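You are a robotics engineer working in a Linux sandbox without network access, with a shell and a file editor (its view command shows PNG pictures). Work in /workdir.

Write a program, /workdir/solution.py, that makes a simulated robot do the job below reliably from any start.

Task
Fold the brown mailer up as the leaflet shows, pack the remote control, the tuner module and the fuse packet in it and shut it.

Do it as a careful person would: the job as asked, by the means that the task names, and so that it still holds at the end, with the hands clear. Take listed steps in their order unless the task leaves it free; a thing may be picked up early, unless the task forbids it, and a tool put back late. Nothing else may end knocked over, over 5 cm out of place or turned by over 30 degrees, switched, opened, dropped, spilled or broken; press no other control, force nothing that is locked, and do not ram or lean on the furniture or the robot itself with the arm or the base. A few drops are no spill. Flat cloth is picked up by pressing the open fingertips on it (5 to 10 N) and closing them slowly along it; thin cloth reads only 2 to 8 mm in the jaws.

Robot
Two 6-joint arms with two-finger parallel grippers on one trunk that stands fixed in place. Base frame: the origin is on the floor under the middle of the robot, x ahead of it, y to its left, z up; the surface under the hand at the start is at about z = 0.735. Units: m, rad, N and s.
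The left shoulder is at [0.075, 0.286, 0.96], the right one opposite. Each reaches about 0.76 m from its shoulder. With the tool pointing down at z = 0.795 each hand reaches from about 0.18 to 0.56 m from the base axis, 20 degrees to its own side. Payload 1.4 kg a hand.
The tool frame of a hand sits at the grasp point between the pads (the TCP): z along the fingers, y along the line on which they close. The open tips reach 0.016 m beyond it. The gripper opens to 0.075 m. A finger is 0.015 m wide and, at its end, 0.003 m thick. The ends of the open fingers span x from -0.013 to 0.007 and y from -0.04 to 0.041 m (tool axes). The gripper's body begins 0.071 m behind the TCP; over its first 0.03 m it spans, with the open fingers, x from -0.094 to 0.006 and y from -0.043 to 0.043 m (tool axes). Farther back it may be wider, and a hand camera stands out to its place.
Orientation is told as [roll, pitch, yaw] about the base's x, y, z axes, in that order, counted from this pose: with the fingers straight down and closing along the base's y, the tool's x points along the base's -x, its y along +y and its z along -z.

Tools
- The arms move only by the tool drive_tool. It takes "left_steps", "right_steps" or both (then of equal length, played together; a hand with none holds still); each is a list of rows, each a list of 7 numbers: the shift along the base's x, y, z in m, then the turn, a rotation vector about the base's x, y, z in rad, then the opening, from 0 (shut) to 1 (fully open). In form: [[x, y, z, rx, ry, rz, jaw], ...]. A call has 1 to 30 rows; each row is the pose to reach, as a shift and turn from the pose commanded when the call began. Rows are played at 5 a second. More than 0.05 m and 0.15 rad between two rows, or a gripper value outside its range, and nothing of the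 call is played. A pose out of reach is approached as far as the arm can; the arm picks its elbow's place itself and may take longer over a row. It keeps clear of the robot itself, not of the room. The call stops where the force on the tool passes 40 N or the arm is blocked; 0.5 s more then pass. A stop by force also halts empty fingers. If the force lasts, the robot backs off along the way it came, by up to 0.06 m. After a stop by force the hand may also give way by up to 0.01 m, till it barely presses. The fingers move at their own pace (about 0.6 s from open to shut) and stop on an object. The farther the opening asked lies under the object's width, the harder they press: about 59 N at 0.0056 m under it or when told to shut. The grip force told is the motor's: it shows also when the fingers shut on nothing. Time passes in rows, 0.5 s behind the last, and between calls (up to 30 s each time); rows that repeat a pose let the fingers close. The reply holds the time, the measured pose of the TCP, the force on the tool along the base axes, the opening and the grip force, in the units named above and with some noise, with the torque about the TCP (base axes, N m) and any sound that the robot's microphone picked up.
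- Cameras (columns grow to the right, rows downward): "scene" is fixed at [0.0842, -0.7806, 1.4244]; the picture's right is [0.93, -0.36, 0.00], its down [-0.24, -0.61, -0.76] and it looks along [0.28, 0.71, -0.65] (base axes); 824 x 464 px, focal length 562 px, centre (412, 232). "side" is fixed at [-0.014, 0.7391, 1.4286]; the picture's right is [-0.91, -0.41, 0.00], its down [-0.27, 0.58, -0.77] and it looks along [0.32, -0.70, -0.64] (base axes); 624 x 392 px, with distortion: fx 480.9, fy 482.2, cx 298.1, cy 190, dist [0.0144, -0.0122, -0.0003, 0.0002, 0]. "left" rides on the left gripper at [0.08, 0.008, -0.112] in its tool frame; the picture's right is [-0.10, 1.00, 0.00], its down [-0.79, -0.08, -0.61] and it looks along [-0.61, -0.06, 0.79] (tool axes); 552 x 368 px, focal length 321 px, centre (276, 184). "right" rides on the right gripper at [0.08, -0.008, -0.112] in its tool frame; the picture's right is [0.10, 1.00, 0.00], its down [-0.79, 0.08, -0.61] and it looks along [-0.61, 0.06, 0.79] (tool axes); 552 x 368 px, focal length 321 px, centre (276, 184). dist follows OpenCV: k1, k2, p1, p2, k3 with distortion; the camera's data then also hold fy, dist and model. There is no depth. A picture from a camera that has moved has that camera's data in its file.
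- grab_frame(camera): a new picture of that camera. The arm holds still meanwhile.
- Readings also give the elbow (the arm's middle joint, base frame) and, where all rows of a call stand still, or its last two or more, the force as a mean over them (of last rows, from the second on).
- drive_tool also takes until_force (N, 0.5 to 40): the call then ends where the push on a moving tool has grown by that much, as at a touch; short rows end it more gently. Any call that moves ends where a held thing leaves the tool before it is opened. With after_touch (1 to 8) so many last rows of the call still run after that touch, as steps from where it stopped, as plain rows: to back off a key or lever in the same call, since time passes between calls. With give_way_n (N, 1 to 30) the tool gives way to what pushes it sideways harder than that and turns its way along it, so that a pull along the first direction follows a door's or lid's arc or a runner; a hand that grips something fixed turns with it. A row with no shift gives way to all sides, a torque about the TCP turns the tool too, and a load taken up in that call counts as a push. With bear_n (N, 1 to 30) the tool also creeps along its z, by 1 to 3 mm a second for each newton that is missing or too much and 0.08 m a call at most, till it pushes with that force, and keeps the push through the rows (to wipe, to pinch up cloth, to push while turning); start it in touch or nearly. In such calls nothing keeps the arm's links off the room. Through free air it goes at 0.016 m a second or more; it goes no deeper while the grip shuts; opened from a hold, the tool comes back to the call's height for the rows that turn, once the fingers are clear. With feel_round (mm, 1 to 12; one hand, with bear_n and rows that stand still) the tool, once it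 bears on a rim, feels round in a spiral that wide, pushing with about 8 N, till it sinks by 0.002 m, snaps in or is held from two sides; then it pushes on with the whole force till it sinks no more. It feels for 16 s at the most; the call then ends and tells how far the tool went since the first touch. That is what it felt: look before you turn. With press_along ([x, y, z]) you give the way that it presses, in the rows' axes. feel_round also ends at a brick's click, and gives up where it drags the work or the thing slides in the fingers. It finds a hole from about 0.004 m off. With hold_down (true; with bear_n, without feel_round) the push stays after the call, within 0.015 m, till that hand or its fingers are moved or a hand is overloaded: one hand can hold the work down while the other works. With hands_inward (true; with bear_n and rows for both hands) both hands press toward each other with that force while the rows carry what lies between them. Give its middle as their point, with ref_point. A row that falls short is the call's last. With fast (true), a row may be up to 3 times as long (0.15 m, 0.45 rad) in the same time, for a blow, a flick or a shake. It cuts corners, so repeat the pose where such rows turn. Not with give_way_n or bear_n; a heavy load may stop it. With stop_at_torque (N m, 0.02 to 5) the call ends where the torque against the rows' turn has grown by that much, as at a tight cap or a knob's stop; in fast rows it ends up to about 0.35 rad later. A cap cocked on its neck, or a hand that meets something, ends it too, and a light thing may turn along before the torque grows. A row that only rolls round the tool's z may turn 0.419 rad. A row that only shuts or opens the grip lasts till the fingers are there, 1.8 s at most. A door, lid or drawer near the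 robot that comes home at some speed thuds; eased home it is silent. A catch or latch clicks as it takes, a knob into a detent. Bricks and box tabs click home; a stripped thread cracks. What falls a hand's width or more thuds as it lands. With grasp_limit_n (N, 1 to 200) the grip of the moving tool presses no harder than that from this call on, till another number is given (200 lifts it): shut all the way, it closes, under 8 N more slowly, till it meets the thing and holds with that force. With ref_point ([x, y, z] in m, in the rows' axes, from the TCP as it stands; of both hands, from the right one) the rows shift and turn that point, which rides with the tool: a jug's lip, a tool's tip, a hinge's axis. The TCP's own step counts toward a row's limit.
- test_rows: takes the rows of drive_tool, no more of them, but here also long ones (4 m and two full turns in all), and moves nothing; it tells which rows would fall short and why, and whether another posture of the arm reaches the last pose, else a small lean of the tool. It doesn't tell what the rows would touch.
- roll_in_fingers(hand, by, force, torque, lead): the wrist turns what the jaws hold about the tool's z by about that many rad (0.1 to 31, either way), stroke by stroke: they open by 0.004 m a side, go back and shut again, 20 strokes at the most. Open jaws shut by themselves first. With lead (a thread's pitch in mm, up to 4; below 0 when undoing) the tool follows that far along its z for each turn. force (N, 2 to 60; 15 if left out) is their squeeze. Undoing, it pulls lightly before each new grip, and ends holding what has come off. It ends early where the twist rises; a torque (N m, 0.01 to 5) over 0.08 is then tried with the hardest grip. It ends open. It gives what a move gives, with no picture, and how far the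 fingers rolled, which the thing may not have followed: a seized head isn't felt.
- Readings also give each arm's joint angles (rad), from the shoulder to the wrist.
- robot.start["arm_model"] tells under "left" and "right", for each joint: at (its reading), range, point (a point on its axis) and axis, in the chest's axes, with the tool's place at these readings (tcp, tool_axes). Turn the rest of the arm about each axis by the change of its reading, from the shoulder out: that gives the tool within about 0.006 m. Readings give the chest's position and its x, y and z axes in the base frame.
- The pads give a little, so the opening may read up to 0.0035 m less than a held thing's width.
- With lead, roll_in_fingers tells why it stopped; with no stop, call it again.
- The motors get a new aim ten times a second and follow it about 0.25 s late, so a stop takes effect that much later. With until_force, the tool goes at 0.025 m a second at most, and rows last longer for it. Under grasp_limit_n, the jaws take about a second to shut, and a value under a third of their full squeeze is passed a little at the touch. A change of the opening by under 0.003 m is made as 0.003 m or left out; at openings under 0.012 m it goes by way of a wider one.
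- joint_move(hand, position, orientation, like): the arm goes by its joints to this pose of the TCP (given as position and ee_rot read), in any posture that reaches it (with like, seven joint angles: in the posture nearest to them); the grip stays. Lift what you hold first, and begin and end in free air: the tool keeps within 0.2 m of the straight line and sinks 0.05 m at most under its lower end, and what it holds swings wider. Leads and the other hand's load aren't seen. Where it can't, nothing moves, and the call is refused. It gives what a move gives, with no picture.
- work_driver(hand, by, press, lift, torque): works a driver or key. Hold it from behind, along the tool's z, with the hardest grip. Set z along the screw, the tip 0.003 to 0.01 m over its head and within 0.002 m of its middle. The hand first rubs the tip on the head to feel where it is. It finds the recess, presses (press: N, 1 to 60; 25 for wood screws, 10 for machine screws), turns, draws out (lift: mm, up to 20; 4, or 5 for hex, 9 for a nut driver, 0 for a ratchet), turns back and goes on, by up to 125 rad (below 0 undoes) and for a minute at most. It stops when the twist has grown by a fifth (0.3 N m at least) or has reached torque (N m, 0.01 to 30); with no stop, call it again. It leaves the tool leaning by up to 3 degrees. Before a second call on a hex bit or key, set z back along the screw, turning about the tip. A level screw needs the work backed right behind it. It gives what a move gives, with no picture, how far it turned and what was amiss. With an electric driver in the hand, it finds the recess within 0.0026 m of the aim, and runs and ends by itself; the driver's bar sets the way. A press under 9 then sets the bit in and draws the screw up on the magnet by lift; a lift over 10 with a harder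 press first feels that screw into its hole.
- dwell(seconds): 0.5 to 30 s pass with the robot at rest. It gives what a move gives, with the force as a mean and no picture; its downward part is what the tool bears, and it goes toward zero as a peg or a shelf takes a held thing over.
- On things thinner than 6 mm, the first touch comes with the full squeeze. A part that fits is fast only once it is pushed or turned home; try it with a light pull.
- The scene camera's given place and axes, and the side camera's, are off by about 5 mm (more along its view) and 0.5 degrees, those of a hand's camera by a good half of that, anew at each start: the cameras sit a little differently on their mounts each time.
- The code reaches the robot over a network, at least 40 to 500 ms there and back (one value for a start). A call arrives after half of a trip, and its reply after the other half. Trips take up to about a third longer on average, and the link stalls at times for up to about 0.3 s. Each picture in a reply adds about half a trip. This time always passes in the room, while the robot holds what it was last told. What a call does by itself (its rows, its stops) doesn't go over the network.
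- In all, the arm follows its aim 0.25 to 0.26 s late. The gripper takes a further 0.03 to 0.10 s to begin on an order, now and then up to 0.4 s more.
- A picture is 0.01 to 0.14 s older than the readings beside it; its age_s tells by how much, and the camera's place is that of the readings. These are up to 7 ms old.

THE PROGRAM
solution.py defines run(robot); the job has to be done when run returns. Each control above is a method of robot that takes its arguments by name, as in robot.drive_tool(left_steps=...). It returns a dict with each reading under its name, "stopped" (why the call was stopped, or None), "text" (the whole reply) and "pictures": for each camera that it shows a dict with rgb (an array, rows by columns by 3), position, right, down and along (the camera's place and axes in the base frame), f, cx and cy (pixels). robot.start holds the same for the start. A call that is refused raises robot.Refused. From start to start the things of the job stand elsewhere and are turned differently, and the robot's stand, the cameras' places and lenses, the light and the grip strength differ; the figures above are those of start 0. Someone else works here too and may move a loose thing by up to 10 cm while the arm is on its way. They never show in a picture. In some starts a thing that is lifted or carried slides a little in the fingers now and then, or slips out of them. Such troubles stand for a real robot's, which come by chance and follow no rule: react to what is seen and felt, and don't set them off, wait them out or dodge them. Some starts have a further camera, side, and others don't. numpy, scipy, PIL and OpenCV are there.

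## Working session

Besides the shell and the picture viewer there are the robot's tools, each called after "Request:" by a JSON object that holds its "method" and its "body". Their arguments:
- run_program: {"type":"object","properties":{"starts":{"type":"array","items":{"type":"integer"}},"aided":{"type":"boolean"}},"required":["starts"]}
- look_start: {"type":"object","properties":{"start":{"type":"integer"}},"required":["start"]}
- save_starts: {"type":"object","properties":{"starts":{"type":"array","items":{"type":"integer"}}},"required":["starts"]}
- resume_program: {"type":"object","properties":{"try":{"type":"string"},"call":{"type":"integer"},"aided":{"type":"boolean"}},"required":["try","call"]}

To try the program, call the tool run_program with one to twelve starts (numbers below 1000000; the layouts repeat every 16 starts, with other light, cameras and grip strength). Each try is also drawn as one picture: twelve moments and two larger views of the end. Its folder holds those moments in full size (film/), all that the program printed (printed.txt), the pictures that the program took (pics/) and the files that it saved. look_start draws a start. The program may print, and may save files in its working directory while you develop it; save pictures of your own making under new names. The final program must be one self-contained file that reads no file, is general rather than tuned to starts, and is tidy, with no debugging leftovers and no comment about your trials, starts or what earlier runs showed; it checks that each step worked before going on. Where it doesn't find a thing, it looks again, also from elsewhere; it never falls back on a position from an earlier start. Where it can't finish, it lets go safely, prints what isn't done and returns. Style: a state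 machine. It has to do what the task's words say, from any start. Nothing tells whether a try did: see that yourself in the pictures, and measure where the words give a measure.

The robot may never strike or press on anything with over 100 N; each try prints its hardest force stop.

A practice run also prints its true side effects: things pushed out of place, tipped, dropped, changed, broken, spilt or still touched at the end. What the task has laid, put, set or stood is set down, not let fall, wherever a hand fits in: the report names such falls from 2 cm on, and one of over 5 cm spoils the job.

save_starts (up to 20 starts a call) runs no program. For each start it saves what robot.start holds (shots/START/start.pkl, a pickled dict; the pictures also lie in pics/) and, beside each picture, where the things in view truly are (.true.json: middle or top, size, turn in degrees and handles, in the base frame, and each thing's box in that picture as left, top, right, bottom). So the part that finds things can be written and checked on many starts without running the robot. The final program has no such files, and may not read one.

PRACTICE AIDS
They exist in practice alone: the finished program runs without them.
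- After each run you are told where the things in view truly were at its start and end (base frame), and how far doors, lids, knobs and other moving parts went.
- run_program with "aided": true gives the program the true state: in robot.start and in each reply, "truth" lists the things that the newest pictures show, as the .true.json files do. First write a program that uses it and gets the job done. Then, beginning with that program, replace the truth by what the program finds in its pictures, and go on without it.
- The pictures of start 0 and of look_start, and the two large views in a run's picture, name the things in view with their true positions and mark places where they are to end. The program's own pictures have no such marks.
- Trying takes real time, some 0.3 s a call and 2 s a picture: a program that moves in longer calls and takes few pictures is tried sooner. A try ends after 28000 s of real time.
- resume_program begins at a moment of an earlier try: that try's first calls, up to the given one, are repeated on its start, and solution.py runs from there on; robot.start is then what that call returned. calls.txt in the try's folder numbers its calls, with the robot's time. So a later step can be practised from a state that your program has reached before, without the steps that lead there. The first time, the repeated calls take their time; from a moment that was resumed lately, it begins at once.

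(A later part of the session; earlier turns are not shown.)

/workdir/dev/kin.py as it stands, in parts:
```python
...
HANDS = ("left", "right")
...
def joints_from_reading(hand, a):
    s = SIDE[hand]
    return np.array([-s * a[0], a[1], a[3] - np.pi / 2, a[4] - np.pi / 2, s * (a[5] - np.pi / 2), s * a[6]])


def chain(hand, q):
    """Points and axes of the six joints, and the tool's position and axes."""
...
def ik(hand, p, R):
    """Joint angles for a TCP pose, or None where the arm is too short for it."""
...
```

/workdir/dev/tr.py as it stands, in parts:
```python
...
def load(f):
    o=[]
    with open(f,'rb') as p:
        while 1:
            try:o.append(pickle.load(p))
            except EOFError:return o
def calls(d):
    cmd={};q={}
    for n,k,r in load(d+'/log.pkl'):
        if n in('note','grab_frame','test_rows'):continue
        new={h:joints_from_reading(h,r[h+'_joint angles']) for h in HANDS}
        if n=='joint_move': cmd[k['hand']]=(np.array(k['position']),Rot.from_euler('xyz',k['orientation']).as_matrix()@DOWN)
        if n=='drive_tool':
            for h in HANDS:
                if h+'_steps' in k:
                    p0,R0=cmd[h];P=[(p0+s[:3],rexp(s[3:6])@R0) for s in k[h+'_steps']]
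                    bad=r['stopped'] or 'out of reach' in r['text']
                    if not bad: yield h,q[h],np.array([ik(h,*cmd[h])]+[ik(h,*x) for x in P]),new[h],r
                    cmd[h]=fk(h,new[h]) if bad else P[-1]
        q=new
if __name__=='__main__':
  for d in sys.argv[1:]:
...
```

Request:
{"method": "run_program", "body": {"starts": [12,11,8,5,0], "aided": true}}

```text
start 12: the program ran to its end; ended at 96 s after 65 calls; force stops 0; side effects: none; picture: runs/008_start12/film.png
truly, at the start (base frame, m): brown mailer middle [0.367, -0.02, 0.747], turned -90.0 degrees; remote control middle [0.41, 0.402, 0.754], turned 123.0 degrees; brown mailer inside top [0.371, -0.02, 0.749], turned -90.0 degrees; tuner module middle [0.517, -0.24, 0.754], turned 100.0 degrees; fuse packet middle [0.377, -0.439, 0.754], turned -29.0 degrees; brown mailer right inner wall middle [0.367, -0.231, 0.747], turned to -0.0 degrees (shut 90.0, open 0.0); brown mailer right wall top middle [0.367, -0.193, 0.747], turned to -0.0 degrees (shut 90.0, open 0.0); brown mailer right outer wall middle [0.367, -0.154, 0.747], turned to 0.0 degrees (shut 90.0, open 0.0); brown mailer right front ear middle [0.276, -0.14, 0.747], turned to -0.0 degrees (shut 90.0, open 0.0); brown mailer right back ear middle [0.458, -0.14, 0.747], turned to 0.0 degrees (shut 90.0, open 0.0); brown mailer front wall middle [0.275, -0.02, 0.747], turned to 0.0 degrees (shut 90.0, open 0.0); brown mailer right lid wing middle [0.549, -0.134, 0.747], turned to 0.0 degrees (shut 90.0, open 0.0); brown mailer left inner wall middle [0.367, 0.191, 0.747], turned to -0.0 degrees (shut 90.0, open 0.0); black work board middle [0.447, -0.02, 0.74], turned -90.0 degrees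; brown mailer back wall middle [0.459, -0.02, 0.747], turned to -0.0 degrees (shut 90.0, open 0.0); brown mailer left wall top middle [0.367, 0.153, 0.747], turned to -0.0 degrees (shut 90.0, open 0.0)
truly, at the end (base frame, m): brown mailer middle [0.372, -0.037, 0.747], turned -92.0 degrees; remote control middle [0.41, 0.402, 0.754], turned 123.0 degrees; brown mailer inside top [0.376, -0.037, 0.749], turned -92.0 degrees; tuner module middle [0.517, -0.24, 0.754], turned 100.0 degrees; fuse packet middle [0.377, -0.439, 0.754], turned -29.0 degrees; brown mailer left back ear middle [0.468, 0.08, 0.75], turned to 5.4 degrees (shut 90.0, open 0.0); brown mailer right back ear middle [0.458, -0.16, 0.75], turned to 5.0 degrees (shut 90.0, open 0.0); black work board middle [0.447, -0.02, 0.74], turned -90.0 degrees; brown mailer back wall middle [0.465, -0.04, 0.747], turned to -0.0 degrees (shut 90.0, open 0.0); brown mailer left outer wall middle [0.378, 0.097, 0.747], turned to 0.0 degrees (shut 90.0, open 0.0); brown mailer left lid wing middle [0.559, 0.069, 0.748], turned to 0.0 degrees (shut 90.0, open 0.0); brown mailer right lid wing middle [0.55, -0.157, 0.748], turned to 0.2 degrees (shut 90.0, open 0.0); brown mailer right outer wall middle [0.367, -0.171, 0.748], turned to 0.2 degrees (shut 90.0, open 0.0); brown mailer lid middle [0.555, -0.044, 0.747], turned to 0.0 degrees (shut 90.0, open 0.0); brown mailer left wall top middle [0.379, 0.136, 0.747], turned to -0.0 degrees (shut 90.0, open 0.0); brown mailer right wall top middle [0.366, -0.21, 0.748], turned to 0.3 degrees (shut 90.0, open 0.0)
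truly, parts that move: brown mailer right inner wall turns from 90 (shut) to 0 (open) degrees: -0 at the start, -0 to 0.2 on the way, 0.2 at the end; brown mailer right wall top turns from 90 (shut) to 0 (open) degrees: -0 at the start, -0 to 0.3 on the way, 0.3 at the end; brown mailer right outer wall turns from 90 (shut) to 0 (open) degrees: 0 at the start, 0 to 0.3 on the way, 0.2 at the end; brown mailer right front ear turns from 90 (shut) to 0 (open) degrees: -0 at the start, -0 to -0 on the way, -0 at the end; brown mailer right back ear turns from 90 (shut) to 0 (open) degrees: 0 at the start, 0 to 6.6 on the way, 5 at the end; brown mailer front wall turns from 90 (shut) to 0 (open) degrees: 0 at the start, 0 to 0 on the way, 0 at the end; brown mailer right lid wing turns from 90 (shut) to 0 (open) degrees: 0 at the start, 0 to 0.2 on the way, 0.2 at the end; brown mailer left inner wall turns from 90 (shut) to 0 (open) degrees: -0 at the start, -0 to -0 on the way, -0 at the end

start 11: the program ran to its end; ended at 27 s after 19 calls; force stops 0; side effects: pk mailer back is still touched; picture: runs/008_start11/film.png
truly, at the start (base frame, m): brown mailer middle [0.361, -0.005, 0.747], turned -89.0 degrees; remote control middle [0.348, 0.371, 0.754], turned 121.0 degrees; brown mailer inside top [0.365, -0.004, 0.749], turned -89.0 degrees; tuner module middle [0.524, -0.369, 0.754], turned 142.0 degrees; fuse packet middle [0.392, -0.407, 0.754], turned 145.0 degrees; brown mailer left inner wall middle [0.359, 0.207, 0.747], turned to -0.0 degrees (shut 90.0, open 0.0); brown mailer left wall top middle [0.359, 0.168, 0.747], turned to -0.0 degrees (shut 90.0, open 0.0); brown mailer left outer wall middle [0.359, 0.129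, 0.747], turned to 0.0 degrees (shut 90.0, open 0.0); brown mailer left front ear middle [0.269, 0.115, 0.747], turned to -0.0 degrees (shut 90.0, open 0.0); brown mailer left back ear middle [0.45, 0.116, 0.747], turned to 0.0 degrees (shut 90.0, open 0.0); brown mailer right inner wall middle [0.363, -0.216, 0.747], turned to -0.0 degrees (shut 90.0, open 0.0)
truly, at the end (base frame, m): brown mailer middle [0.362, -0.004, 0.747], turned -90.0 degrees; remote control middle [0.348, 0.371, 0.754], turned 121.0 degrees; brown mailer inside top [0.366, -0.004, 0.749], turned -90.0 degrees; tuner module middle [0.524, -0.369, 0.754], turned 142.0 degrees; fuse packet middle [0.392, -0.407, 0.754], turned 145.0 degrees; brown mailer right back ear middle [0.453, -0.124, 0.747], turned to 0.1 degrees (shut 90.0, open 0.0); brown mailer front wall middle [0.27, -0.004, 0.748], turned to 0.3 degrees (shut 90.0, open 0.0); black work board middle [0.441, -0.004, 0.74], turned -89.0 degrees; brown mailer back wall middle [0.454, -0.003, 0.747], turned to -0.0 degrees (shut 90.0, open 0.0); brown mailer right outer wall middle [0.362, -0.138, 0.747], turned to 0.1 degrees (shut 90.0, open 0.0); brown mailer left front ear middle [0.271, 0.116, 0.748], turned to -0.0 degrees (shut 90.0, open 0.0); brown mailer right wall top middle [0.362, -0.177, 0.747], turned to -0.0 degrees (shut 90.0, open 0.0); brown mailer right lid wing middle [0.544, -0.117, 0.747], turned to 0.1 degrees (shut 90.0, open 0.0); brown mailer lid middle [0.544, -0.003, 0.747], turned to 0.1 degrees (shut 90.0, open 0.0); brown mailer left outer wall middle [0.361, 0.13, 0.747], turned to 0.0 degrees (shut 90.0, open 0.0); brown mailer right inner wall middle [0.362, -0.215, 0.747], turned to -0.0 degrees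 (shut 90.0, open 0.0)
truly, parts that move: brown mailer left inner wall turns from 90 (shut) to 0 (open) degrees: -0 at the start, -0 to -0 on the way, -0 at the end; brown mailer left wall top turns from 90 (shut) to 0 (open) degrees: -0 at the start, -0 to -0 on the way, -0 at the end; brown mailer left outer wall turns from 90 (shut) to 0 (open) degrees: 0 at the start, 0 to 0 on the way, 0 at the end; brown mailer left front ear turns from 90 (shut) to 0 (open) degrees: -0 at the start, -0 to -0 on the way, -0 at the end; brown mailer left back ear turns from 90 (shut) to 0 (open) degrees: 0 at the start, 0 to 0 on the way, 0 at the end; brown mailer right inner wall turns from 90 (shut) to 0 (open) degrees: -0 at the start, -0 to -0 on the way, -0 at the end; brown mailer right outer wall turns from 90 (shut) to 0 (open) degrees: 0 at the start, 0 to 0.1 on the way, 0.1 at the end; brown mailer right front ear turns from 90 (shut) to 0 (open) degrees: -0 at the start, -0 to -0 on the way, -0 at the end

start 8: the program ran to its end; ended at 19 s after 19 calls; force stops 0; side effects: pk mailer back is still touched; picture: runs/008_start8/film.png
truly, at the start (base frame, m): brown mailer middle [0.36, 0.005, 0.747], turned -90.0 degrees; remote control middle [0.419, 0.387, 0.754], turned -159.0 degrees; brown mailer inside top [0.364, 0.005, 0.749], turned -90.0 degrees; tuner module middle [0.575, -0.282, 0.754], turned 179.0 degrees; fuse packet middle [0.358, -0.346, 0.754], turned -142.0 degrees; brown mailer left front ear middle [0.269, 0.124, 0.747], turned to -0.0 degrees (shut 90.0, open 0.0); brown mailer right front ear middle [0.271, -0.116, 0.747], turned to -0.0 degrees (shut 90.0, open 0.0); brown mailer right wall top middle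 [0.362, -0.168, 0.747], turned to -0.0 degrees (shut 90.0, open 0.0); brown mailer right outer wall middle [0.361, -0.129, 0.747], turned to 0.0 degrees (shut 90.0, open 0.0); brown mailer right inner wall middle [0.362, -0.206, 0.747], turned to -0.0 degrees (shut 90.0, open 0.0); brown mailer front wall middle [0.269, 0.004, 0.747], turned to 0.0 degrees (shut 90.0, open 0.0); brown mailer left outer wall middle [0.359, 0.139, 0.747], turned to 0.0 degrees (shut 90.0, open 0.0); brown mailer left wall top middle [0.359, 0.178, 0.747], turned to -0.0 degrees (shut 90.0, open 0.0); brown mailer left inner wall middle [0.359, 0.216, 0.747], turned to -0.0 degrees (shut 90.0, open 0.0); brown mailer right back ear middle [0.452, -0.115, 0.747], turned to 0.0 degrees (shut 90.0, open 0.0); brown mailer left back ear middle [0.45, 0.125, 0.747], turned to 0.0 degrees (shut 90.0, open 0.0)
truly, at the end (base frame, m): brown mailer middle [0.36, 0.005, 0.747], turned -90.0 degrees; remote control middle [0.419, 0.387, 0.754], turned -159.0 degrees; brown mailer inside top [0.364, 0.005, 0.749], turned -90.0 degrees; tuner module middle [0.575, -0.282, 0.754], turned 179.0 degrees; fuse packet middle [0.358, -0.346, 0.754], turned -142.0 degrees; brown mailer left back ear middle [0.45, 0.125, 0.747], turned to 0.1 degrees (shut 90.0, open 0.0); black work board middle [0.44, 0.005, 0.74], turned -90.0 degrees; brown mailer back wall middle [0.453, 0.005, 0.747], turned to -0.0 degrees (shut 90.0, open 0.0); brown mailer front wall middle [0.269, 0.004, 0.747], turned to -0.0 degrees (shut 90.0, open 0.0); brown mailer left outer wall middle [0.36, 0.139, 0.747], turned to 0.0 degrees (shut 90.0, open 0.0); brown mailer right front ear middle [0.271, -0.116, 0.747], turned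 to -0.0 degrees (shut 90.0, open 0.0); brown mailer left wall top middle [0.359, 0.178, 0.747], turned to -0.0 degrees (shut 90.0, open 0.0); brown mailer left lid wing middle [0.542, 0.119, 0.747], turned to 0.1 degrees (shut 90.0, open 0.0); brown mailer lid middle [0.543, 0.006, 0.747], turned to 0.0 degrees (shut 90.0, open 0.0); brown mailer right outer wall middle [0.361, -0.129, 0.747], turned to -0.0 degrees (shut 90.0, open 0.0); brown mailer left inner wall middle [0.359, 0.216, 0.747], turned to -0.0 degrees (shut 90.0, open 0.0)
truly, parts that move: brown mailer left front ear turns from 90 (shut) to 0 (open) degrees: -0 at the start, -0 to -0 on the way, -0 at the end; brown mailer right front ear turns from 90 (shut) to 0 (open) degrees: -0 at the start, -0 to -0 on the way, -0 at the end; brown mailer right wall top turns from 90 (shut) to 0 (open) degrees: -0 at the start, -0 to -0 on the way, -0 at the end; brown mailer right outer wall turns from 90 (shut) to 0 (open) degrees: 0 at the start, 0 to 0 on the way, -0 at the end; brown mailer right inner wall turns from 90 (shut) to 0 (open) degrees: -0 at the start, -0 to -0 on the way, -0 at the end; brown mailer front wall turns from 90 (shut) to 0 (open) degrees: 0 at the start, 0 to 0 on the way, -0 at the end; brown mailer left outer wall turns from 90 (shut) to 0 (open) degrees: 0 at the start, 0 to 0 on the way, 0 at the end; brown mailer left wall top turns from 90 (shut) to 0 (open) degrees: -0 at the start, -0 to -0 on the way, -0 at the end

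start 5: the program ran to its end; ended at 154 s after 88 calls; force stops 0; side effects: none; picture: runs/008_start5/film.png
truly, at the start (base frame, m): brown mailer middle [0.417, -0.02, 0.747], turned -90.0 degrees; remote control middle [0.424, 0.367, 0.754], turned -68.0 degrees; brown mailer inside top [0.421, -0.02, 0.749], turned -90.0 degrees; tuner module middle [0.599, -0.338, 0.754], turned 10.0 degrees; fuse packet middle [0.553, -0.439, 0.754], turned 62.0 degrees; brown mailer left front ear middle [0.326, 0.1, 0.747], turned to -0.0 degrees (shut 90.0, open 0.0); brown mailer left outer wall middle [0.417, 0.114, 0.747], turned to 0.0 degrees (shut 90.0, open 0.0); brown mailer left wall top middle [0.417, 0.153, 0.747], turned to -0.0 degrees (shut 90.0, open 0.0); brown mailer left inner wall middle [0.417, 0.191, 0.747], turned to -0.0 degrees (shut 90.0, open 0.0); brown mailer front wall middle [0.325, -0.02, 0.747], turned to 0.0 degrees (shut 90.0, open 0.0); brown mailer left back ear middle [0.508, 0.1, 0.747], turned to 0.0 degrees (shut 90.0, open 0.0); black work board middle [0.497, -0.02, 0.74], turned -90.0 degrees; brown mailer back wall middle [0.509, -0.02, 0.747], turned to -0.0 degrees (shut 90.0, open 0.0); brown mailer right front ear middle [0.326, -0.14, 0.747], turned to -0.0 degrees (shut 90.0, open 0.0); brown mailer left lid wing middle [0.599, 0.093, 0.747], turned to 0.0 degrees (shut 90.0, open 0.0); brown mailer right outer wall middle [0.417, -0.154, 0.747], turned to 0.0 degrees (shut 90.0, open 0.0)
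truly, at the end (base frame, m): brown mailer middle [0.389, -0.023, 0.747], turned -89.0 degrees; remote control middle [0.424, 0.367, 0.754], turned -68.0 degrees; brown mailer inside top [0.393, -0.023, 0.749], turned -89.0 degrees; tuner module middle [0.599, -0.338, 0.754], turned 10.0 degrees; fuse packet middle [0.553, -0.439, 0.754], turned 62.0 degrees; brown mailer left inner wall middle [0.384, 0.188, 0.748], turned to -0.0 degrees (shut 90.0, open 0.0); brown mailer right inner wall middle [0.394, -0.234, 0.748], turned to -0.2 degrees (shut 90.0, open 0.0); brown mailer left wall top middle [0.385, 0.15, 0.748], turned to 0.0 degrees (shut 90.0, open 0.0); brown mailer right wall top middle [0.393, -0.196, 0.748], turned to -0.3 degrees (shut 90.0, open 0.0); brown mailer left outer wall middle [0.386, 0.111, 0.748], turned to 0.0 degrees (shut 90.0, open 0.0); brown mailer right outer wall middle [0.392, -0.157, 0.748], turned to 0.2 degrees (shut 90.0, open 0.0); brown mailer right front ear middle [0.301, -0.145, 0.748], turned to 0.6 degrees (shut 90.0, open 0.0); brown mailer left front ear middle [0.296, 0.095, 0.748], turned to 0.2 degrees (shut 90.0, open 0.0); brown mailer right back ear middle [0.458, -0.121, 0.788], turned to 78.6 degrees (shut 90.0, open 0.0); brown mailer left back ear middle [0.453, 0.075, 0.789], turned to 86.6 degrees (shut 90.0, open 0.0); brown mailer left lid wing middle [0.54, 0.094, 0.828], turned to 0.2 degrees (shut 90.0, open 0.0)
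truly, parts that move: brown mailer left front ear turns from 90 (shut) to 0 (open) degrees: -0 at the start, -0 to 0.2 on the way, 0.2 at the end; brown mailer left outer wall turns from 90 (shut) to 0 (open) degrees: 0 at the start, -0.1 to 0.1 on the way, 0 at the end; brown mailer left wall top turns from 90 (shut) to 0 (open) degrees: -0 at the start, -0 to 0.1 on the way, 0 at the end; brown mailer left inner wall turns from 90 (shut) to 0 (open) degrees: -0 at the start, -0 to -0 on the way, -0 at the end; brown mailer front wall turns from 90 (shut) to 0 (open) degrees: 0 at the start, 0 to 1 on the way, 1 at the end; brown mailer left back ear turns from 90 (shut) to 0 (open) degrees: 0 at the start, 0 to 89.6 on the way, 86.6 at the end; brown mailer back wall turns from 90 (shut) to 0 (open) degrees: -0 at the start, -0.1 to 88.2 on the way, 39.8 at the end; brown mailer right front ear turns from 90 (shut) to 0 (open) degrees: -0 at the start, -0 to 0.6 on the way, 0.6 at the end

start 0: the program ran to its end; ended at 23 s after 19 calls; force stops 0; side effects: pk mailer back is still touched; picture: runs/008_start0/film.png
truly, at the start (base frame, m): brown mailer middle [0.317, -0.02, 0.747], turned -90.0 degrees; remote control middle [0.418, 0.393, 0.754], turned 67.0 degrees; brown mailer inside top [0.321, -0.02, 0.749], turned -90.0 degrees; tuner module middle [0.506, -0.393, 0.754], turned 96.0 degrees; fuse packet middle [0.272, -0.408, 0.754], turned -114.0 degrees; brown mailer left front ear middle [0.226, 0.1, 0.747], turned to -0.0 degrees (shut 90.0, open 0.0); brown mailer left outer wall middle [0.317, 0.114, 0.747], turned to 0.0 degrees (shut 90.0, open 0.0); brown mailer left wall top middle [0.317, 0.153, 0.747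], turned to -0.0 degrees (shut 90.0, open 0.0); brown mailer front wall middle [0.225, -0.02, 0.747], turned to 0.0 degrees (shut 90.0, open 0.0); brown mailer left inner wall middle [0.317, 0.191, 0.747], turned to -0.0 degrees (shut 90.0, open 0.0); brown mailer right inner wall middle [0.317, -0.231, 0.747], turned to -0.0 degrees (shut 90.0, open 0.0); brown mailer left back ear middle [0.408, 0.1, 0.747], turned to 0.0 degrees (shut 90.0, open 0.0); brown mailer right wall top middle [0.317, -0.193, 0.747], turned to -0.0 degrees (shut 90.0, open 0.0); brown mailer right outer wall middle [0.317, -0.154, 0.747], turned to 0.0 degrees (shut 90.0, open 0.0); black work board middle [0.397, -0.02, 0.74], turned -90.0 degrees; brown mailer back wall middle [0.409, -0.02, 0.747], turned to -0.0 degrees (shut 90.0, open 0.0)
truly, at the end (base frame, m): brown mailer middle [0.317, -0.02, 0.747], turned -90.0 degrees; remote control middle [0.418, 0.393, 0.754], turned 67.0 degrees; brown mailer inside top [0.321, -0.02, 0.749], turned -90.0 degrees; tuner module middle [0.506, -0.393, 0.754], turned 96.0 degrees; fuse packet middle [0.272, -0.408, 0.754], turned -114.0 degrees; brown mailer right back ear middle [0.408, -0.14, 0.747], turned to 0.1 degrees (shut 90.0, open 0.0); brown mailer front wall middle [0.225, -0.02, 0.747], turned to -0.0 degrees (shut 90.0, open 0.0); black work board middle [0.397, -0.02, 0.74], turned -90.0 degrees; brown mailer back wall middle [0.409, -0.02, 0.747], turned to -0.0 degrees (shut 90.0, open 0.0); brown mailer right outer wall middle [0.317, -0.154, 0.747], turned to 0.0 degrees (shut 90.0, open 0.0); brown mailer left front ear middle [0.226, 0.1, 0.747], turned to -0.0 degrees (shut 90.0, open 0.0); brown mailer right wall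 top middle [0.317, -0.193, 0.747], turned to -0.0 degrees (shut 90.0, open 0.0); brown mailer right lid wing middle [0.499, -0.133, 0.747], turned to 0.1 degrees (shut 90.0, open 0.0); brown mailer lid middle [0.5, -0.02, 0.747], turned to 0.1 degrees (shut 90.0, open 0.0); brown mailer right inner wall middle [0.317, -0.231, 0.747], turned to -0.0 degrees (shut 90.0, open 0.0); brown mailer right front ear middle [0.226, -0.14, 0.747], turned to -0.0 degrees (shut 90.0, open 0.0)
truly, parts that move: brown mailer left front ear turns from 90 (shut) to 0 (open) degrees: -0 at the start, -0 to -0 on the way, -0 at the end; brown mailer left outer wall turns from 90 (shut) to 0 (open) degrees: 0 at the start, 0 to 0 on the way, -0 at the end; brown mailer left wall top turns from 90 (shut) to 0 (open) degrees: -0 at the start, -0 to -0 on the way, -0 at the end; brown mailer front wall turns from 90 (shut) to 0 (open) degrees: 0 at the start, 0 to 0 on the way, -0 at the end; brown mailer left inner wall turns from 90 (shut) to 0 (open) degrees: -0 at the start, -0 to -0 on the way, -0 at the end; brown mailer right inner wall turns from 90 (shut) to 0 (open) degrees: -0 at the start, -0 to -0 on the way, -0 at the end; brown mailer left back ear turns from 90 (shut) to 0 (open) degrees: 0 at the start, 0 to 0 on the way, 0 at the end; brown mailer right wall top turns from 90 (shut) to 0 (open) degrees: -0 at the start, -0 to -0 on the way, -0 at the end
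```

```bash
cd /workdir; for n in 12 11 8 5 0; do echo == $n; cut -c1-230 runs/008_start$n/log.txt | sed 's/the arm would meet//'; done
```

```text
== 12
16 offset (-3,-13,0)
20 ('c0', 0.76) every row is in reach
20 ('c0', 0.82) every row is in reach
20 ('c0', 0.88) every row is in reach
20 ('c30', 0.76) row 12, 13, 14, 15, 16, 17, 18, 19, 20, 21, 22, 23, 24, 25, 26, 27, 28, 29, 30 (row 12:  the robot's body; short by 0.009 m and 0.0 rad; no clear posture reaches the last pose from here
20 ('c30', 0.82) row 28, 29, 30 (row 28:  the robot's body; short by 0.009 m and 0.0 rad; no clear posture reaches the last pose from here
20 ('c30', 0.88) every row is in reach
20 ('c55', 0.76) row 13, 14, 15, 16, 17, 18, 19, 20, 21, 22, 23, 24, 25, 26, 27, 28, 29, 30 (row 13:  the robot's body; short by 0.01 m and 0.0 rad; no clear posture reaches the last pose from here
20 ('c55', 0.82) row 10, 11, 12, 13, 14, 15, 16, 17, 18, 19, 20, 21, 22, 23, 24, 25, 26, 27, 28, 29, 30 (row 10:  the robot's body; short by 0.009 m and 0.0 rad; no clear posture reaches the last pose from here
20 ('c55', 0.88) every row is in reach
20 ('l0', 0.76) row 24, 25, 26, 27, 28, 29, 30 (row 24:  the robot's body; short by 0.011 m and 0.0 rad; no clear posture reaches the last pose from here
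20 ('l0', 0.82) row 25, 26, 27, 28, 29, 30 (row 25:  the robot's body; short by 0.006 m and 0.0 rad; no clear posture reaches the last pose from here
20 ('l0', 0.88) every row is in reach
20 ('l30', 0.76) row 19, 20, 21, 22, 23, 24, 25, 26, 27, 28, 29, 30 (row 19:  the robot's body; short by 0.005 m and 0.0 rad; no clear posture reaches the last pose from here
20 ('l30', 0.82) row 20, 21, 22, 23, 24, 25, 26, 27, 28, 29, 30 (row 20:  the robot's body; short by 0.01 m and 0.0 rad; no clear posture reaches the last pose from here
20 ('l30', 0.88) row 27, 28, 29, 30 (row 27:  the robot's body; short by 0.005 m and 0.0 rad; no clear posture reaches the last pose from here; it does with the tool turned by [0.0, 0.262, 0.0] rad about the base
20 ('l85', 0.76) row 1, 2, 3, 4, 5, 6, 7, 8, 9, 10, 11, 12, 13, 14, 15, 16, 17, 18, 19, 20, 21, 22, 23, 24, 25, 26, 27, 28, 29, 30 (row 1:  the robot's body; short by 0.036 m and 0.314 rad; no clear posture reach
20 ('l85', 0.82) row 1, 2, 3, 4, 5, 6, 7, 8, 9, 10, 11, 12, 13, 14, 15, 16, 17, 18, 19, 20, 21, 22, 23, 24, 25, 26, 27, 28, 29, 30 (row 1:  the robot's body; short by 0.015 m and 0.157 rad; no clear posture reach
20 ('l85', 0.88) row 18, 19, 20, 21, 22, 23, 24, 25, 26, 27, 28, 29, 30 (row 18:  the robot's body; short by 0.006 m and 0.0 rad; no clear posture reaches the last pose from here
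20 ('c0', 0.34) row 18 (row 18:  the other arm; short by 0.005 m and 0.0 rad; another posture of the arm reaches the last pose
20 ('c0', 0.46) every row is in reach
20 ('c30', 0.34) row 17 (row 17:  the other arm; short by 0.005 m and 0.0 rad; another posture of the arm reaches the last pose
20 ('c30', 0.46) every row is in reach
20 ('c55', 0.34) row 17 (row 17:  the other arm; short by 0.003 m and 0.0 rad; another posture of the arm reaches the last pose
20 ('c55', 0.46) row 20 (row 20:  the other arm; short by 0.005 m and 0.0 rad; another posture of the arm reaches the last pose
20 ('c30o', 0.34) every row is in reach
20 ('c30o', 0.46) every row is in reach
20 ('l0', 0.34) every row is in reach
20 ('l0', 0.46) every row is in reach
20 ('l28o', 0.34) row 27 (row 27:  the other arm; short by 0.004 m and 0.0 rad; another posture of the arm reaches the last pose
20 ('l28o', 0.46) every row is in reach
33 back_ears l(-2,-0,-3)F(3,-2,-1) r(-2,-2,-1)F(3,2,-1) (372,-19,1) -1 rbe=6 lbe=6
40 back_ears l(-2,1,-4)F(1,-0,1) r(-1,-2,0)F(-0,0,2) (372,-37,0) -2 
54 run l(-7,3,-8)F(1,-0,1) r(-4,-1,-4)F(-0,-0,0) (372,-37,0) -2 
80 run l(-3,4,-4)F(-1,-1,1) r(-2,-1,-2)F(0,0,1) (372,-37,0) -2 
84 run l(-3,3,-5)F(3,-2,0) r(-3,1,-1)F(-0,1,1) (372,-37,0) -2 
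87 run l(-2,-0,-1)F(1,1,-0) r(-1,-0,-1)F(-0,-0,-1) (372,-37,0) -2 
92 run l(-4,1,-5)F(0,-1,4) r(-4,-1,-6)F(-0,0,2) (372,-37,0) -2 rbe=-0 lbe=-0
95 run l(-1,0,1)F(1,0,-2) r(-1,0,1)F(-1,-0,-2) (372,-37,0) -2 rbe=5 lbe=5
== 11
16 offset (-12,-10,-17)
26 !  left hand out of reach, approached as far as the arm can: row 23 (row 23:  the other arm; short by 0.008 m and 0.0 rad)
26 trouble a move was cut short ['front_wall', 'pry']
26 run l(1,-1,1)F(-0,0,-2) r(-2,-1,-5)F(-1,-2,16) (362,-4,0) 0 
== 8
13 offset (-8,10,0)
18 !  right hand out of reach, approached as far as the arm can: row 5 (row 5:  the other arm; short by 0.004 m and 0.0 rad)
18 trouble a move was cut short ['front_wall', 'pry']
18 run l(-7,2,-5)F(-2,2,16) r(-2,2,-0)F(-0,-0,1) (360,5,0) 0 
== 5
15 offset (13,5,0)
26 front_wall l(-1,1,-2)F(2,-2,-1) r(-5,-3,-5)F(-3,-0,16) (418,-19,0) 0 
34 front_wall l(-1,-0,-1)F(1,-2,-1) r(-5,-3,-5)F(-2,-0,16) (418,-19,0) 0 
41 front_ear l(-1,1,-1)F(2,-2,-1) r(-5,-3,-5)F(-2,-1,17) (418,-19,0) 0 
59 front_ear l(-4,-0,-5)F(-1,1,17) r(-6,-2,-2)F(2,1,-2) (418,-20,0) 0 
63 run l(-1,1,-2)F(2,-1,1) r(-3,-2,-2)F(-3,-1,-1) (417,-19,0) 0 
69 back_ears l(0,4,-5)F(5,-3,-2) r(-2,-2,-6)F(3,2,-1) (422,-17,1) -1 lbe=5 rbe=5
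77 back_ears l(-0,3,-4)F(0,-0,1) r(-5,-2,-4)F(0,-0,0) (425,-22,0) -1 lbe=90 rbe=89
85 raise_back l(-6,-1,-2)F(1,-0,-1) r(-7,3,2)F(-0,2,1) (416,-22,4) -1 lbe=79 back=43 rbe=79
100 raise_back l(-11,2,-8)F(-2,0,10) r(-2,-1,0)F(-2,1,-0) (388,-20,0) 1 lbe=86 back=88
107 roll_side l(-10,3,-8)F(-2,1,10) r(-1,-2,-1)F(0,1,1) (388,-20,0) 1 
119 roll_side l(-10,2,-8)F(-2,0,9) r(-2,1,-1)F(-1,1,2) (388,-20,0) 1 
126 run l(-1,1,-3)F(0,-1,-2) r(-15,-7,-14)F(-1,0,1) (388,-20,0) 1 back=40
134 roll_side l(-2,0,-2)F(1,-1,1) r(-15,-8,-15)F(-1,-0,0) (389,-23,0) 1 
146 roll_side l(-1,-0,-0)F(1,-2,-1) r(-16,-9,-16)F(-2,1,0) (389,-23,0) 1 
153 run l(-1,3,-2)F(0,-0,-2) r(-3,-1,-0)F(-2,0,-1) (389,-23,0) 1 
== 0
15 offset (5,11,0)
22 !  left hand out of reach, approached as far as the arm can: row 10 (row 10:  the robot's body; short by 0.01 m and 0.017 rad)
22 trouble a move was cut short ['front_wall', 'pry']
22 run l(-1,-1,0)F(0,2,1) r(-5,-2,-2)F(-1,-2,17) (317,-20,0) 0 
```

```bash
cd /workdir/dev; cat > pr.py <<'E'
from tr import *
import re
def keys(h,q):
    pts,ax,p,R=chain(h,q)
    return {'tcp':p,'cam':p+R@[.08,0,-.112],'palm':p+R@[-.044,0,-.086],'p5':pts[4],'p4':pts[3],'m5':pts[4]+.07*ax[4]}
def show(h,q): return ' '.join(k+str((v*1e3).round().astype(int).tolist()).replace(' ','') for k,v in keys(h,q).items())
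if __name__=='__main__':
  for n,k,r in load('../runs/008_start12/log.pkl'):
    if k=='probe':
        tag,P,t=r;m=re.search(r'row (\d+)',t);i=int(m.group(1))-1 if m else 29
        p,R=P['left'][i];q=ik('left',p-R@[0,0,.015],R)
        print(tag,bool(m),show('left',q) if q is not None else None)
        if len(P)>1 and tag[0] in('c0','l28o'): print('   ',t[:400])
  for d in ['008_start11','008_start8','008_start0','007_start12','007_start5']+[x[8:] for x in glob.glob('../runs/006*')]:
    for n,k,r in load(f'../runs/{d}/log.pkl'):
        if n=='drive_tool' and 'would meet' in r['text']:
            l=[x for x in r['text'].split('\n') if 'would meet' in x][0];print(d,l[:5],l.split('would meet')[1][:14])
            for h in (HANDS if 'other' in l else [l.split()[0]]):print('   ',show(h,joints_from_reading(h,r[h+'_joint angles'])))
E
python3 pr.py
```

```text
('c0', 0.76) False tcp[168,30,775] cam[88,30,887] palm[212,30,861] p5[212,30,941] p4[212,30,1015] m5[246,-31,941]
('c0', 0.82) False tcp[168,30,835] cam[88,30,947] palm[212,30,921] p5[212,30,1001] p4[212,30,1075] m5[246,-31,1001]
('c0', 0.88) False tcp[168,30,895] cam[88,30,1007] palm[212,30,981] p5[212,30,1061] p4[212,30,1135] m5[246,-31,1061]
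('c30', 0.76) True tcp[305,30,773] cam[179,30,830] palm[300,30,869] p5[259,30,939] p4[245,49,1009] m5[299,-23,962]
('c30', 0.82) True tcp[177,30,833] cam[51,30,890] palm[172,30,929] p5[131,30,999] p4[129,40,1072] m5[149,-37,1009]
('c30', 0.88) False tcp[160,30,893] cam[35,30,950] palm[156,30,989] p5[115,30,1059] p4[114,38,1133] m5[129,-38,1067]
('c55', 0.76) True tcp[292,30,769] cam[154,30,767] palm[247,30,854] p5[181,30,900] p4[166,64,964] m5[205,-25,935]
('c55', 0.82) True tcp[316,30,829] cam[178,30,827] palm[271,30,914] p5[205,30,960] p4[185,66,1021] m5[232,-21,999]
('c55', 0.88) False tcp[156,30,889] cam[18,30,887] palm[111,30,974] p5[45,30,1020] p4[44,24,1094] m5[41,-40,1014]
('l0', 0.76) True tcp[216,30,775] cam[216,110,887] palm[216,-14,861] p5[216,-14,941] p4[216,-14,1015] m5[247,-77,941]
('l0', 0.82) True tcp[208,30,835] cam[208,110,947] palm[208,-14,921] p5[208,-14,1001] p4[208,-14,1075] m5[238,-77,1001]
('l0', 0.88) False tcp[168,30,895] cam[168,110,1007] palm[168,-14,981] p5[168,-14,1061] p4[168,-14,1135] m5[191,-80,1061]
('l30', 0.76) True tcp[248,30,773] cam[192,110,870] palm[205,-14,847] p5[165,-14,917] p4[161,-1,990] m5[187,-79,930]
('l30', 0.82) True tcp[241,30,833] cam[185,110,930] palm[198,-14,907] p5[157,-14,977] p4[154,-2,1050] m5[178,-80,989]
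('l30', 0.88) True tcp[184,30,893] cam[128,110,990] palm[142,-14,967] p5[101,-14,1037] p4[101,-8,1111] m5[110,-83,1042]
('l85', 0.76) True tcp[385,30,761] cam[273,110,771] palm[299,-14,769] p5[219,-14,776] p4[187,51,790] m5[225,-26,845]
('l85', 0.82) True tcp[385,30,821] cam[273,110,831] palm[299,-14,829] p5[219,-14,836] p4[187,51,850] m5[225,-26,905]
('l85', 0.88) True tcp[249,30,881] cam[137,110,891] palm[163,-14,889] p5[83,-14,896] p4[80,34,952] m5[87,-67,941]
('c0', 0.34) True tcp[340,75,815] cam[260,75,927] palm[384,75,901] p5[384,75,981] p4[384,75,1055] m5[441,35,981]
    left hand would fall short: row 18 (row 18: the arm would meet the other arm; short by 0.005 m and 0.0 rad; another posture of the arm reaches the last pose)
('c0', 0.46) False None
    every row is in reach
('c30', 0.34) True tcp[332,80,813] cam[207,80,870] palm[328,80,909] p5[287,80,979] p4[267,100,1047] m5[334,35,1006]
('c30', 0.46) False tcp[453,15,813] cam[327,15,870] palm[448,15,909] p5[407,15,979] p4[384,34,1047] m5[457,-26,1008]
('c55', 0.34) True tcp[328,80,809] cam[190,80,807] palm[283,80,894] p5[217,80,940] p4[189,118,997] m5[248,36,985]
('c55', 0.46) True tcp[448,65,809] cam[310,65,807] palm[403,65,894] p5[337,65,940] p4[295,100,990] m5[373,34,992]
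('c30o', 0.34) False tcp[340,23,813] cam[260,79,910] palm[384,66,887] p5[384,106,957] p4[366,116,1028] m5[442,71,977]
('c30o', 0.46) False tcp[460,23,813] cam[380,79,910] palm[504,66,887] p5[504,106,957] p4[489,112,1029] m5[566,78,973]
('l0', 0.34) False tcp[340,15,815] cam[340,95,927] palm[340,-29,901] p5[340,-29,981] p4[340,-29,1055] m5[385,-82,981]
('l0', 0.46) False tcp[460,15,815] cam[460,95,927] palm[460,-29,901] p5[460,-29,981] p4[460,-29,1055] m5[514,-73,981]
('l28o', 0.34) True tcp[340,37,813] cam[340,160,875] palm[340,39,910] p5[340,76,981] p4[322,91,1051] m5[392,35,1003]
    left hand would fall short: row 27 (row 27: the arm would meet the other arm; short by 0.004 m and 0.0 rad; another posture of the arm reaches the last pose)
('l28o', 0.46) False tcp[460,22,813] cam[460,145,875] palm[460,24,910] p5[460,61,981] p4[443,71,1052] m5[518,27,999]
    every row is in reach
008_start11 left   the other arm
    tcp[265,27,800] cam[291,109,907] palm[284,-15,884] p5[302,-14,962] p4[308,-22,1036] m5[344,-69,953]
    tcp[423,-72,766] cam[422,-196,826] palm[424,-74,862] p5[424,-112,933] p4[408,-120,1005] m5[485,-81,949]
008_start8 right  the other arm
    tcp[418,68,767] cam[412,192,828] palm[415,70,864] p5[411,108,935] p4[393,118,1006] m5[470,75,954]
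    tcp[270,-60,824] cam[310,-138,930] palm[293,-15,906] p5[317,-13,982] p4[328,-1,1054] m5[363,38,967]
008_start0 left   the robot's b
    tcp[185,-1,806] cam[212,84,911] palm[204,-41,892] p5[223,-38,970] p4[225,-42,1043] m5[253,-101,965]
007_start12 right  the robot's b
    tcp[215,-60,772] cam[189,-141,881] palm[202,-17,858] p5[188,-17,937] p4[186,-23,1010] m5[217,46,942]
007_start12 right  the robot's b
    tcp[225,-56,807] cam[178,-138,907] palm[197,-14,889] p5[167,-16,964] p4[163,-27,1037] m5[192,49,975]
007_start12 right  the robot's b
    tcp[233,-63,817] cam[172,-144,910] palm[194,-21,894] p5[154,-22,964] p4[150,-35,1037] m5[176,44,977]
007_start5 right  the robot's b
    tcp[272,-56,790] cam[166,-61,878] palm[293,-58,885] p5[272,-60,962] p4[262,-71,1035] m5[317,-9,976]
007_start5 right  the robot's b
    tcp[274,-60,791] cam[167,-60,878] palm[294,-60,885] p5[273,-60,963] p4[265,-69,1036] m5[319,-8,975]
007_start5 right  the robot's b
    tcp[276,-59,791] cam[169,-59,877] palm[295,-59,885] p5[274,-59,963] p4[265,-69,1035] m5[319,-8,976]
007_start5 right  the robot's b
    tcp[274,-56,795] cam[166,-91,873] palm[275,-27,887] p5[243,-21,961] p4[236,-32,1034] m5[281,36,973]
```

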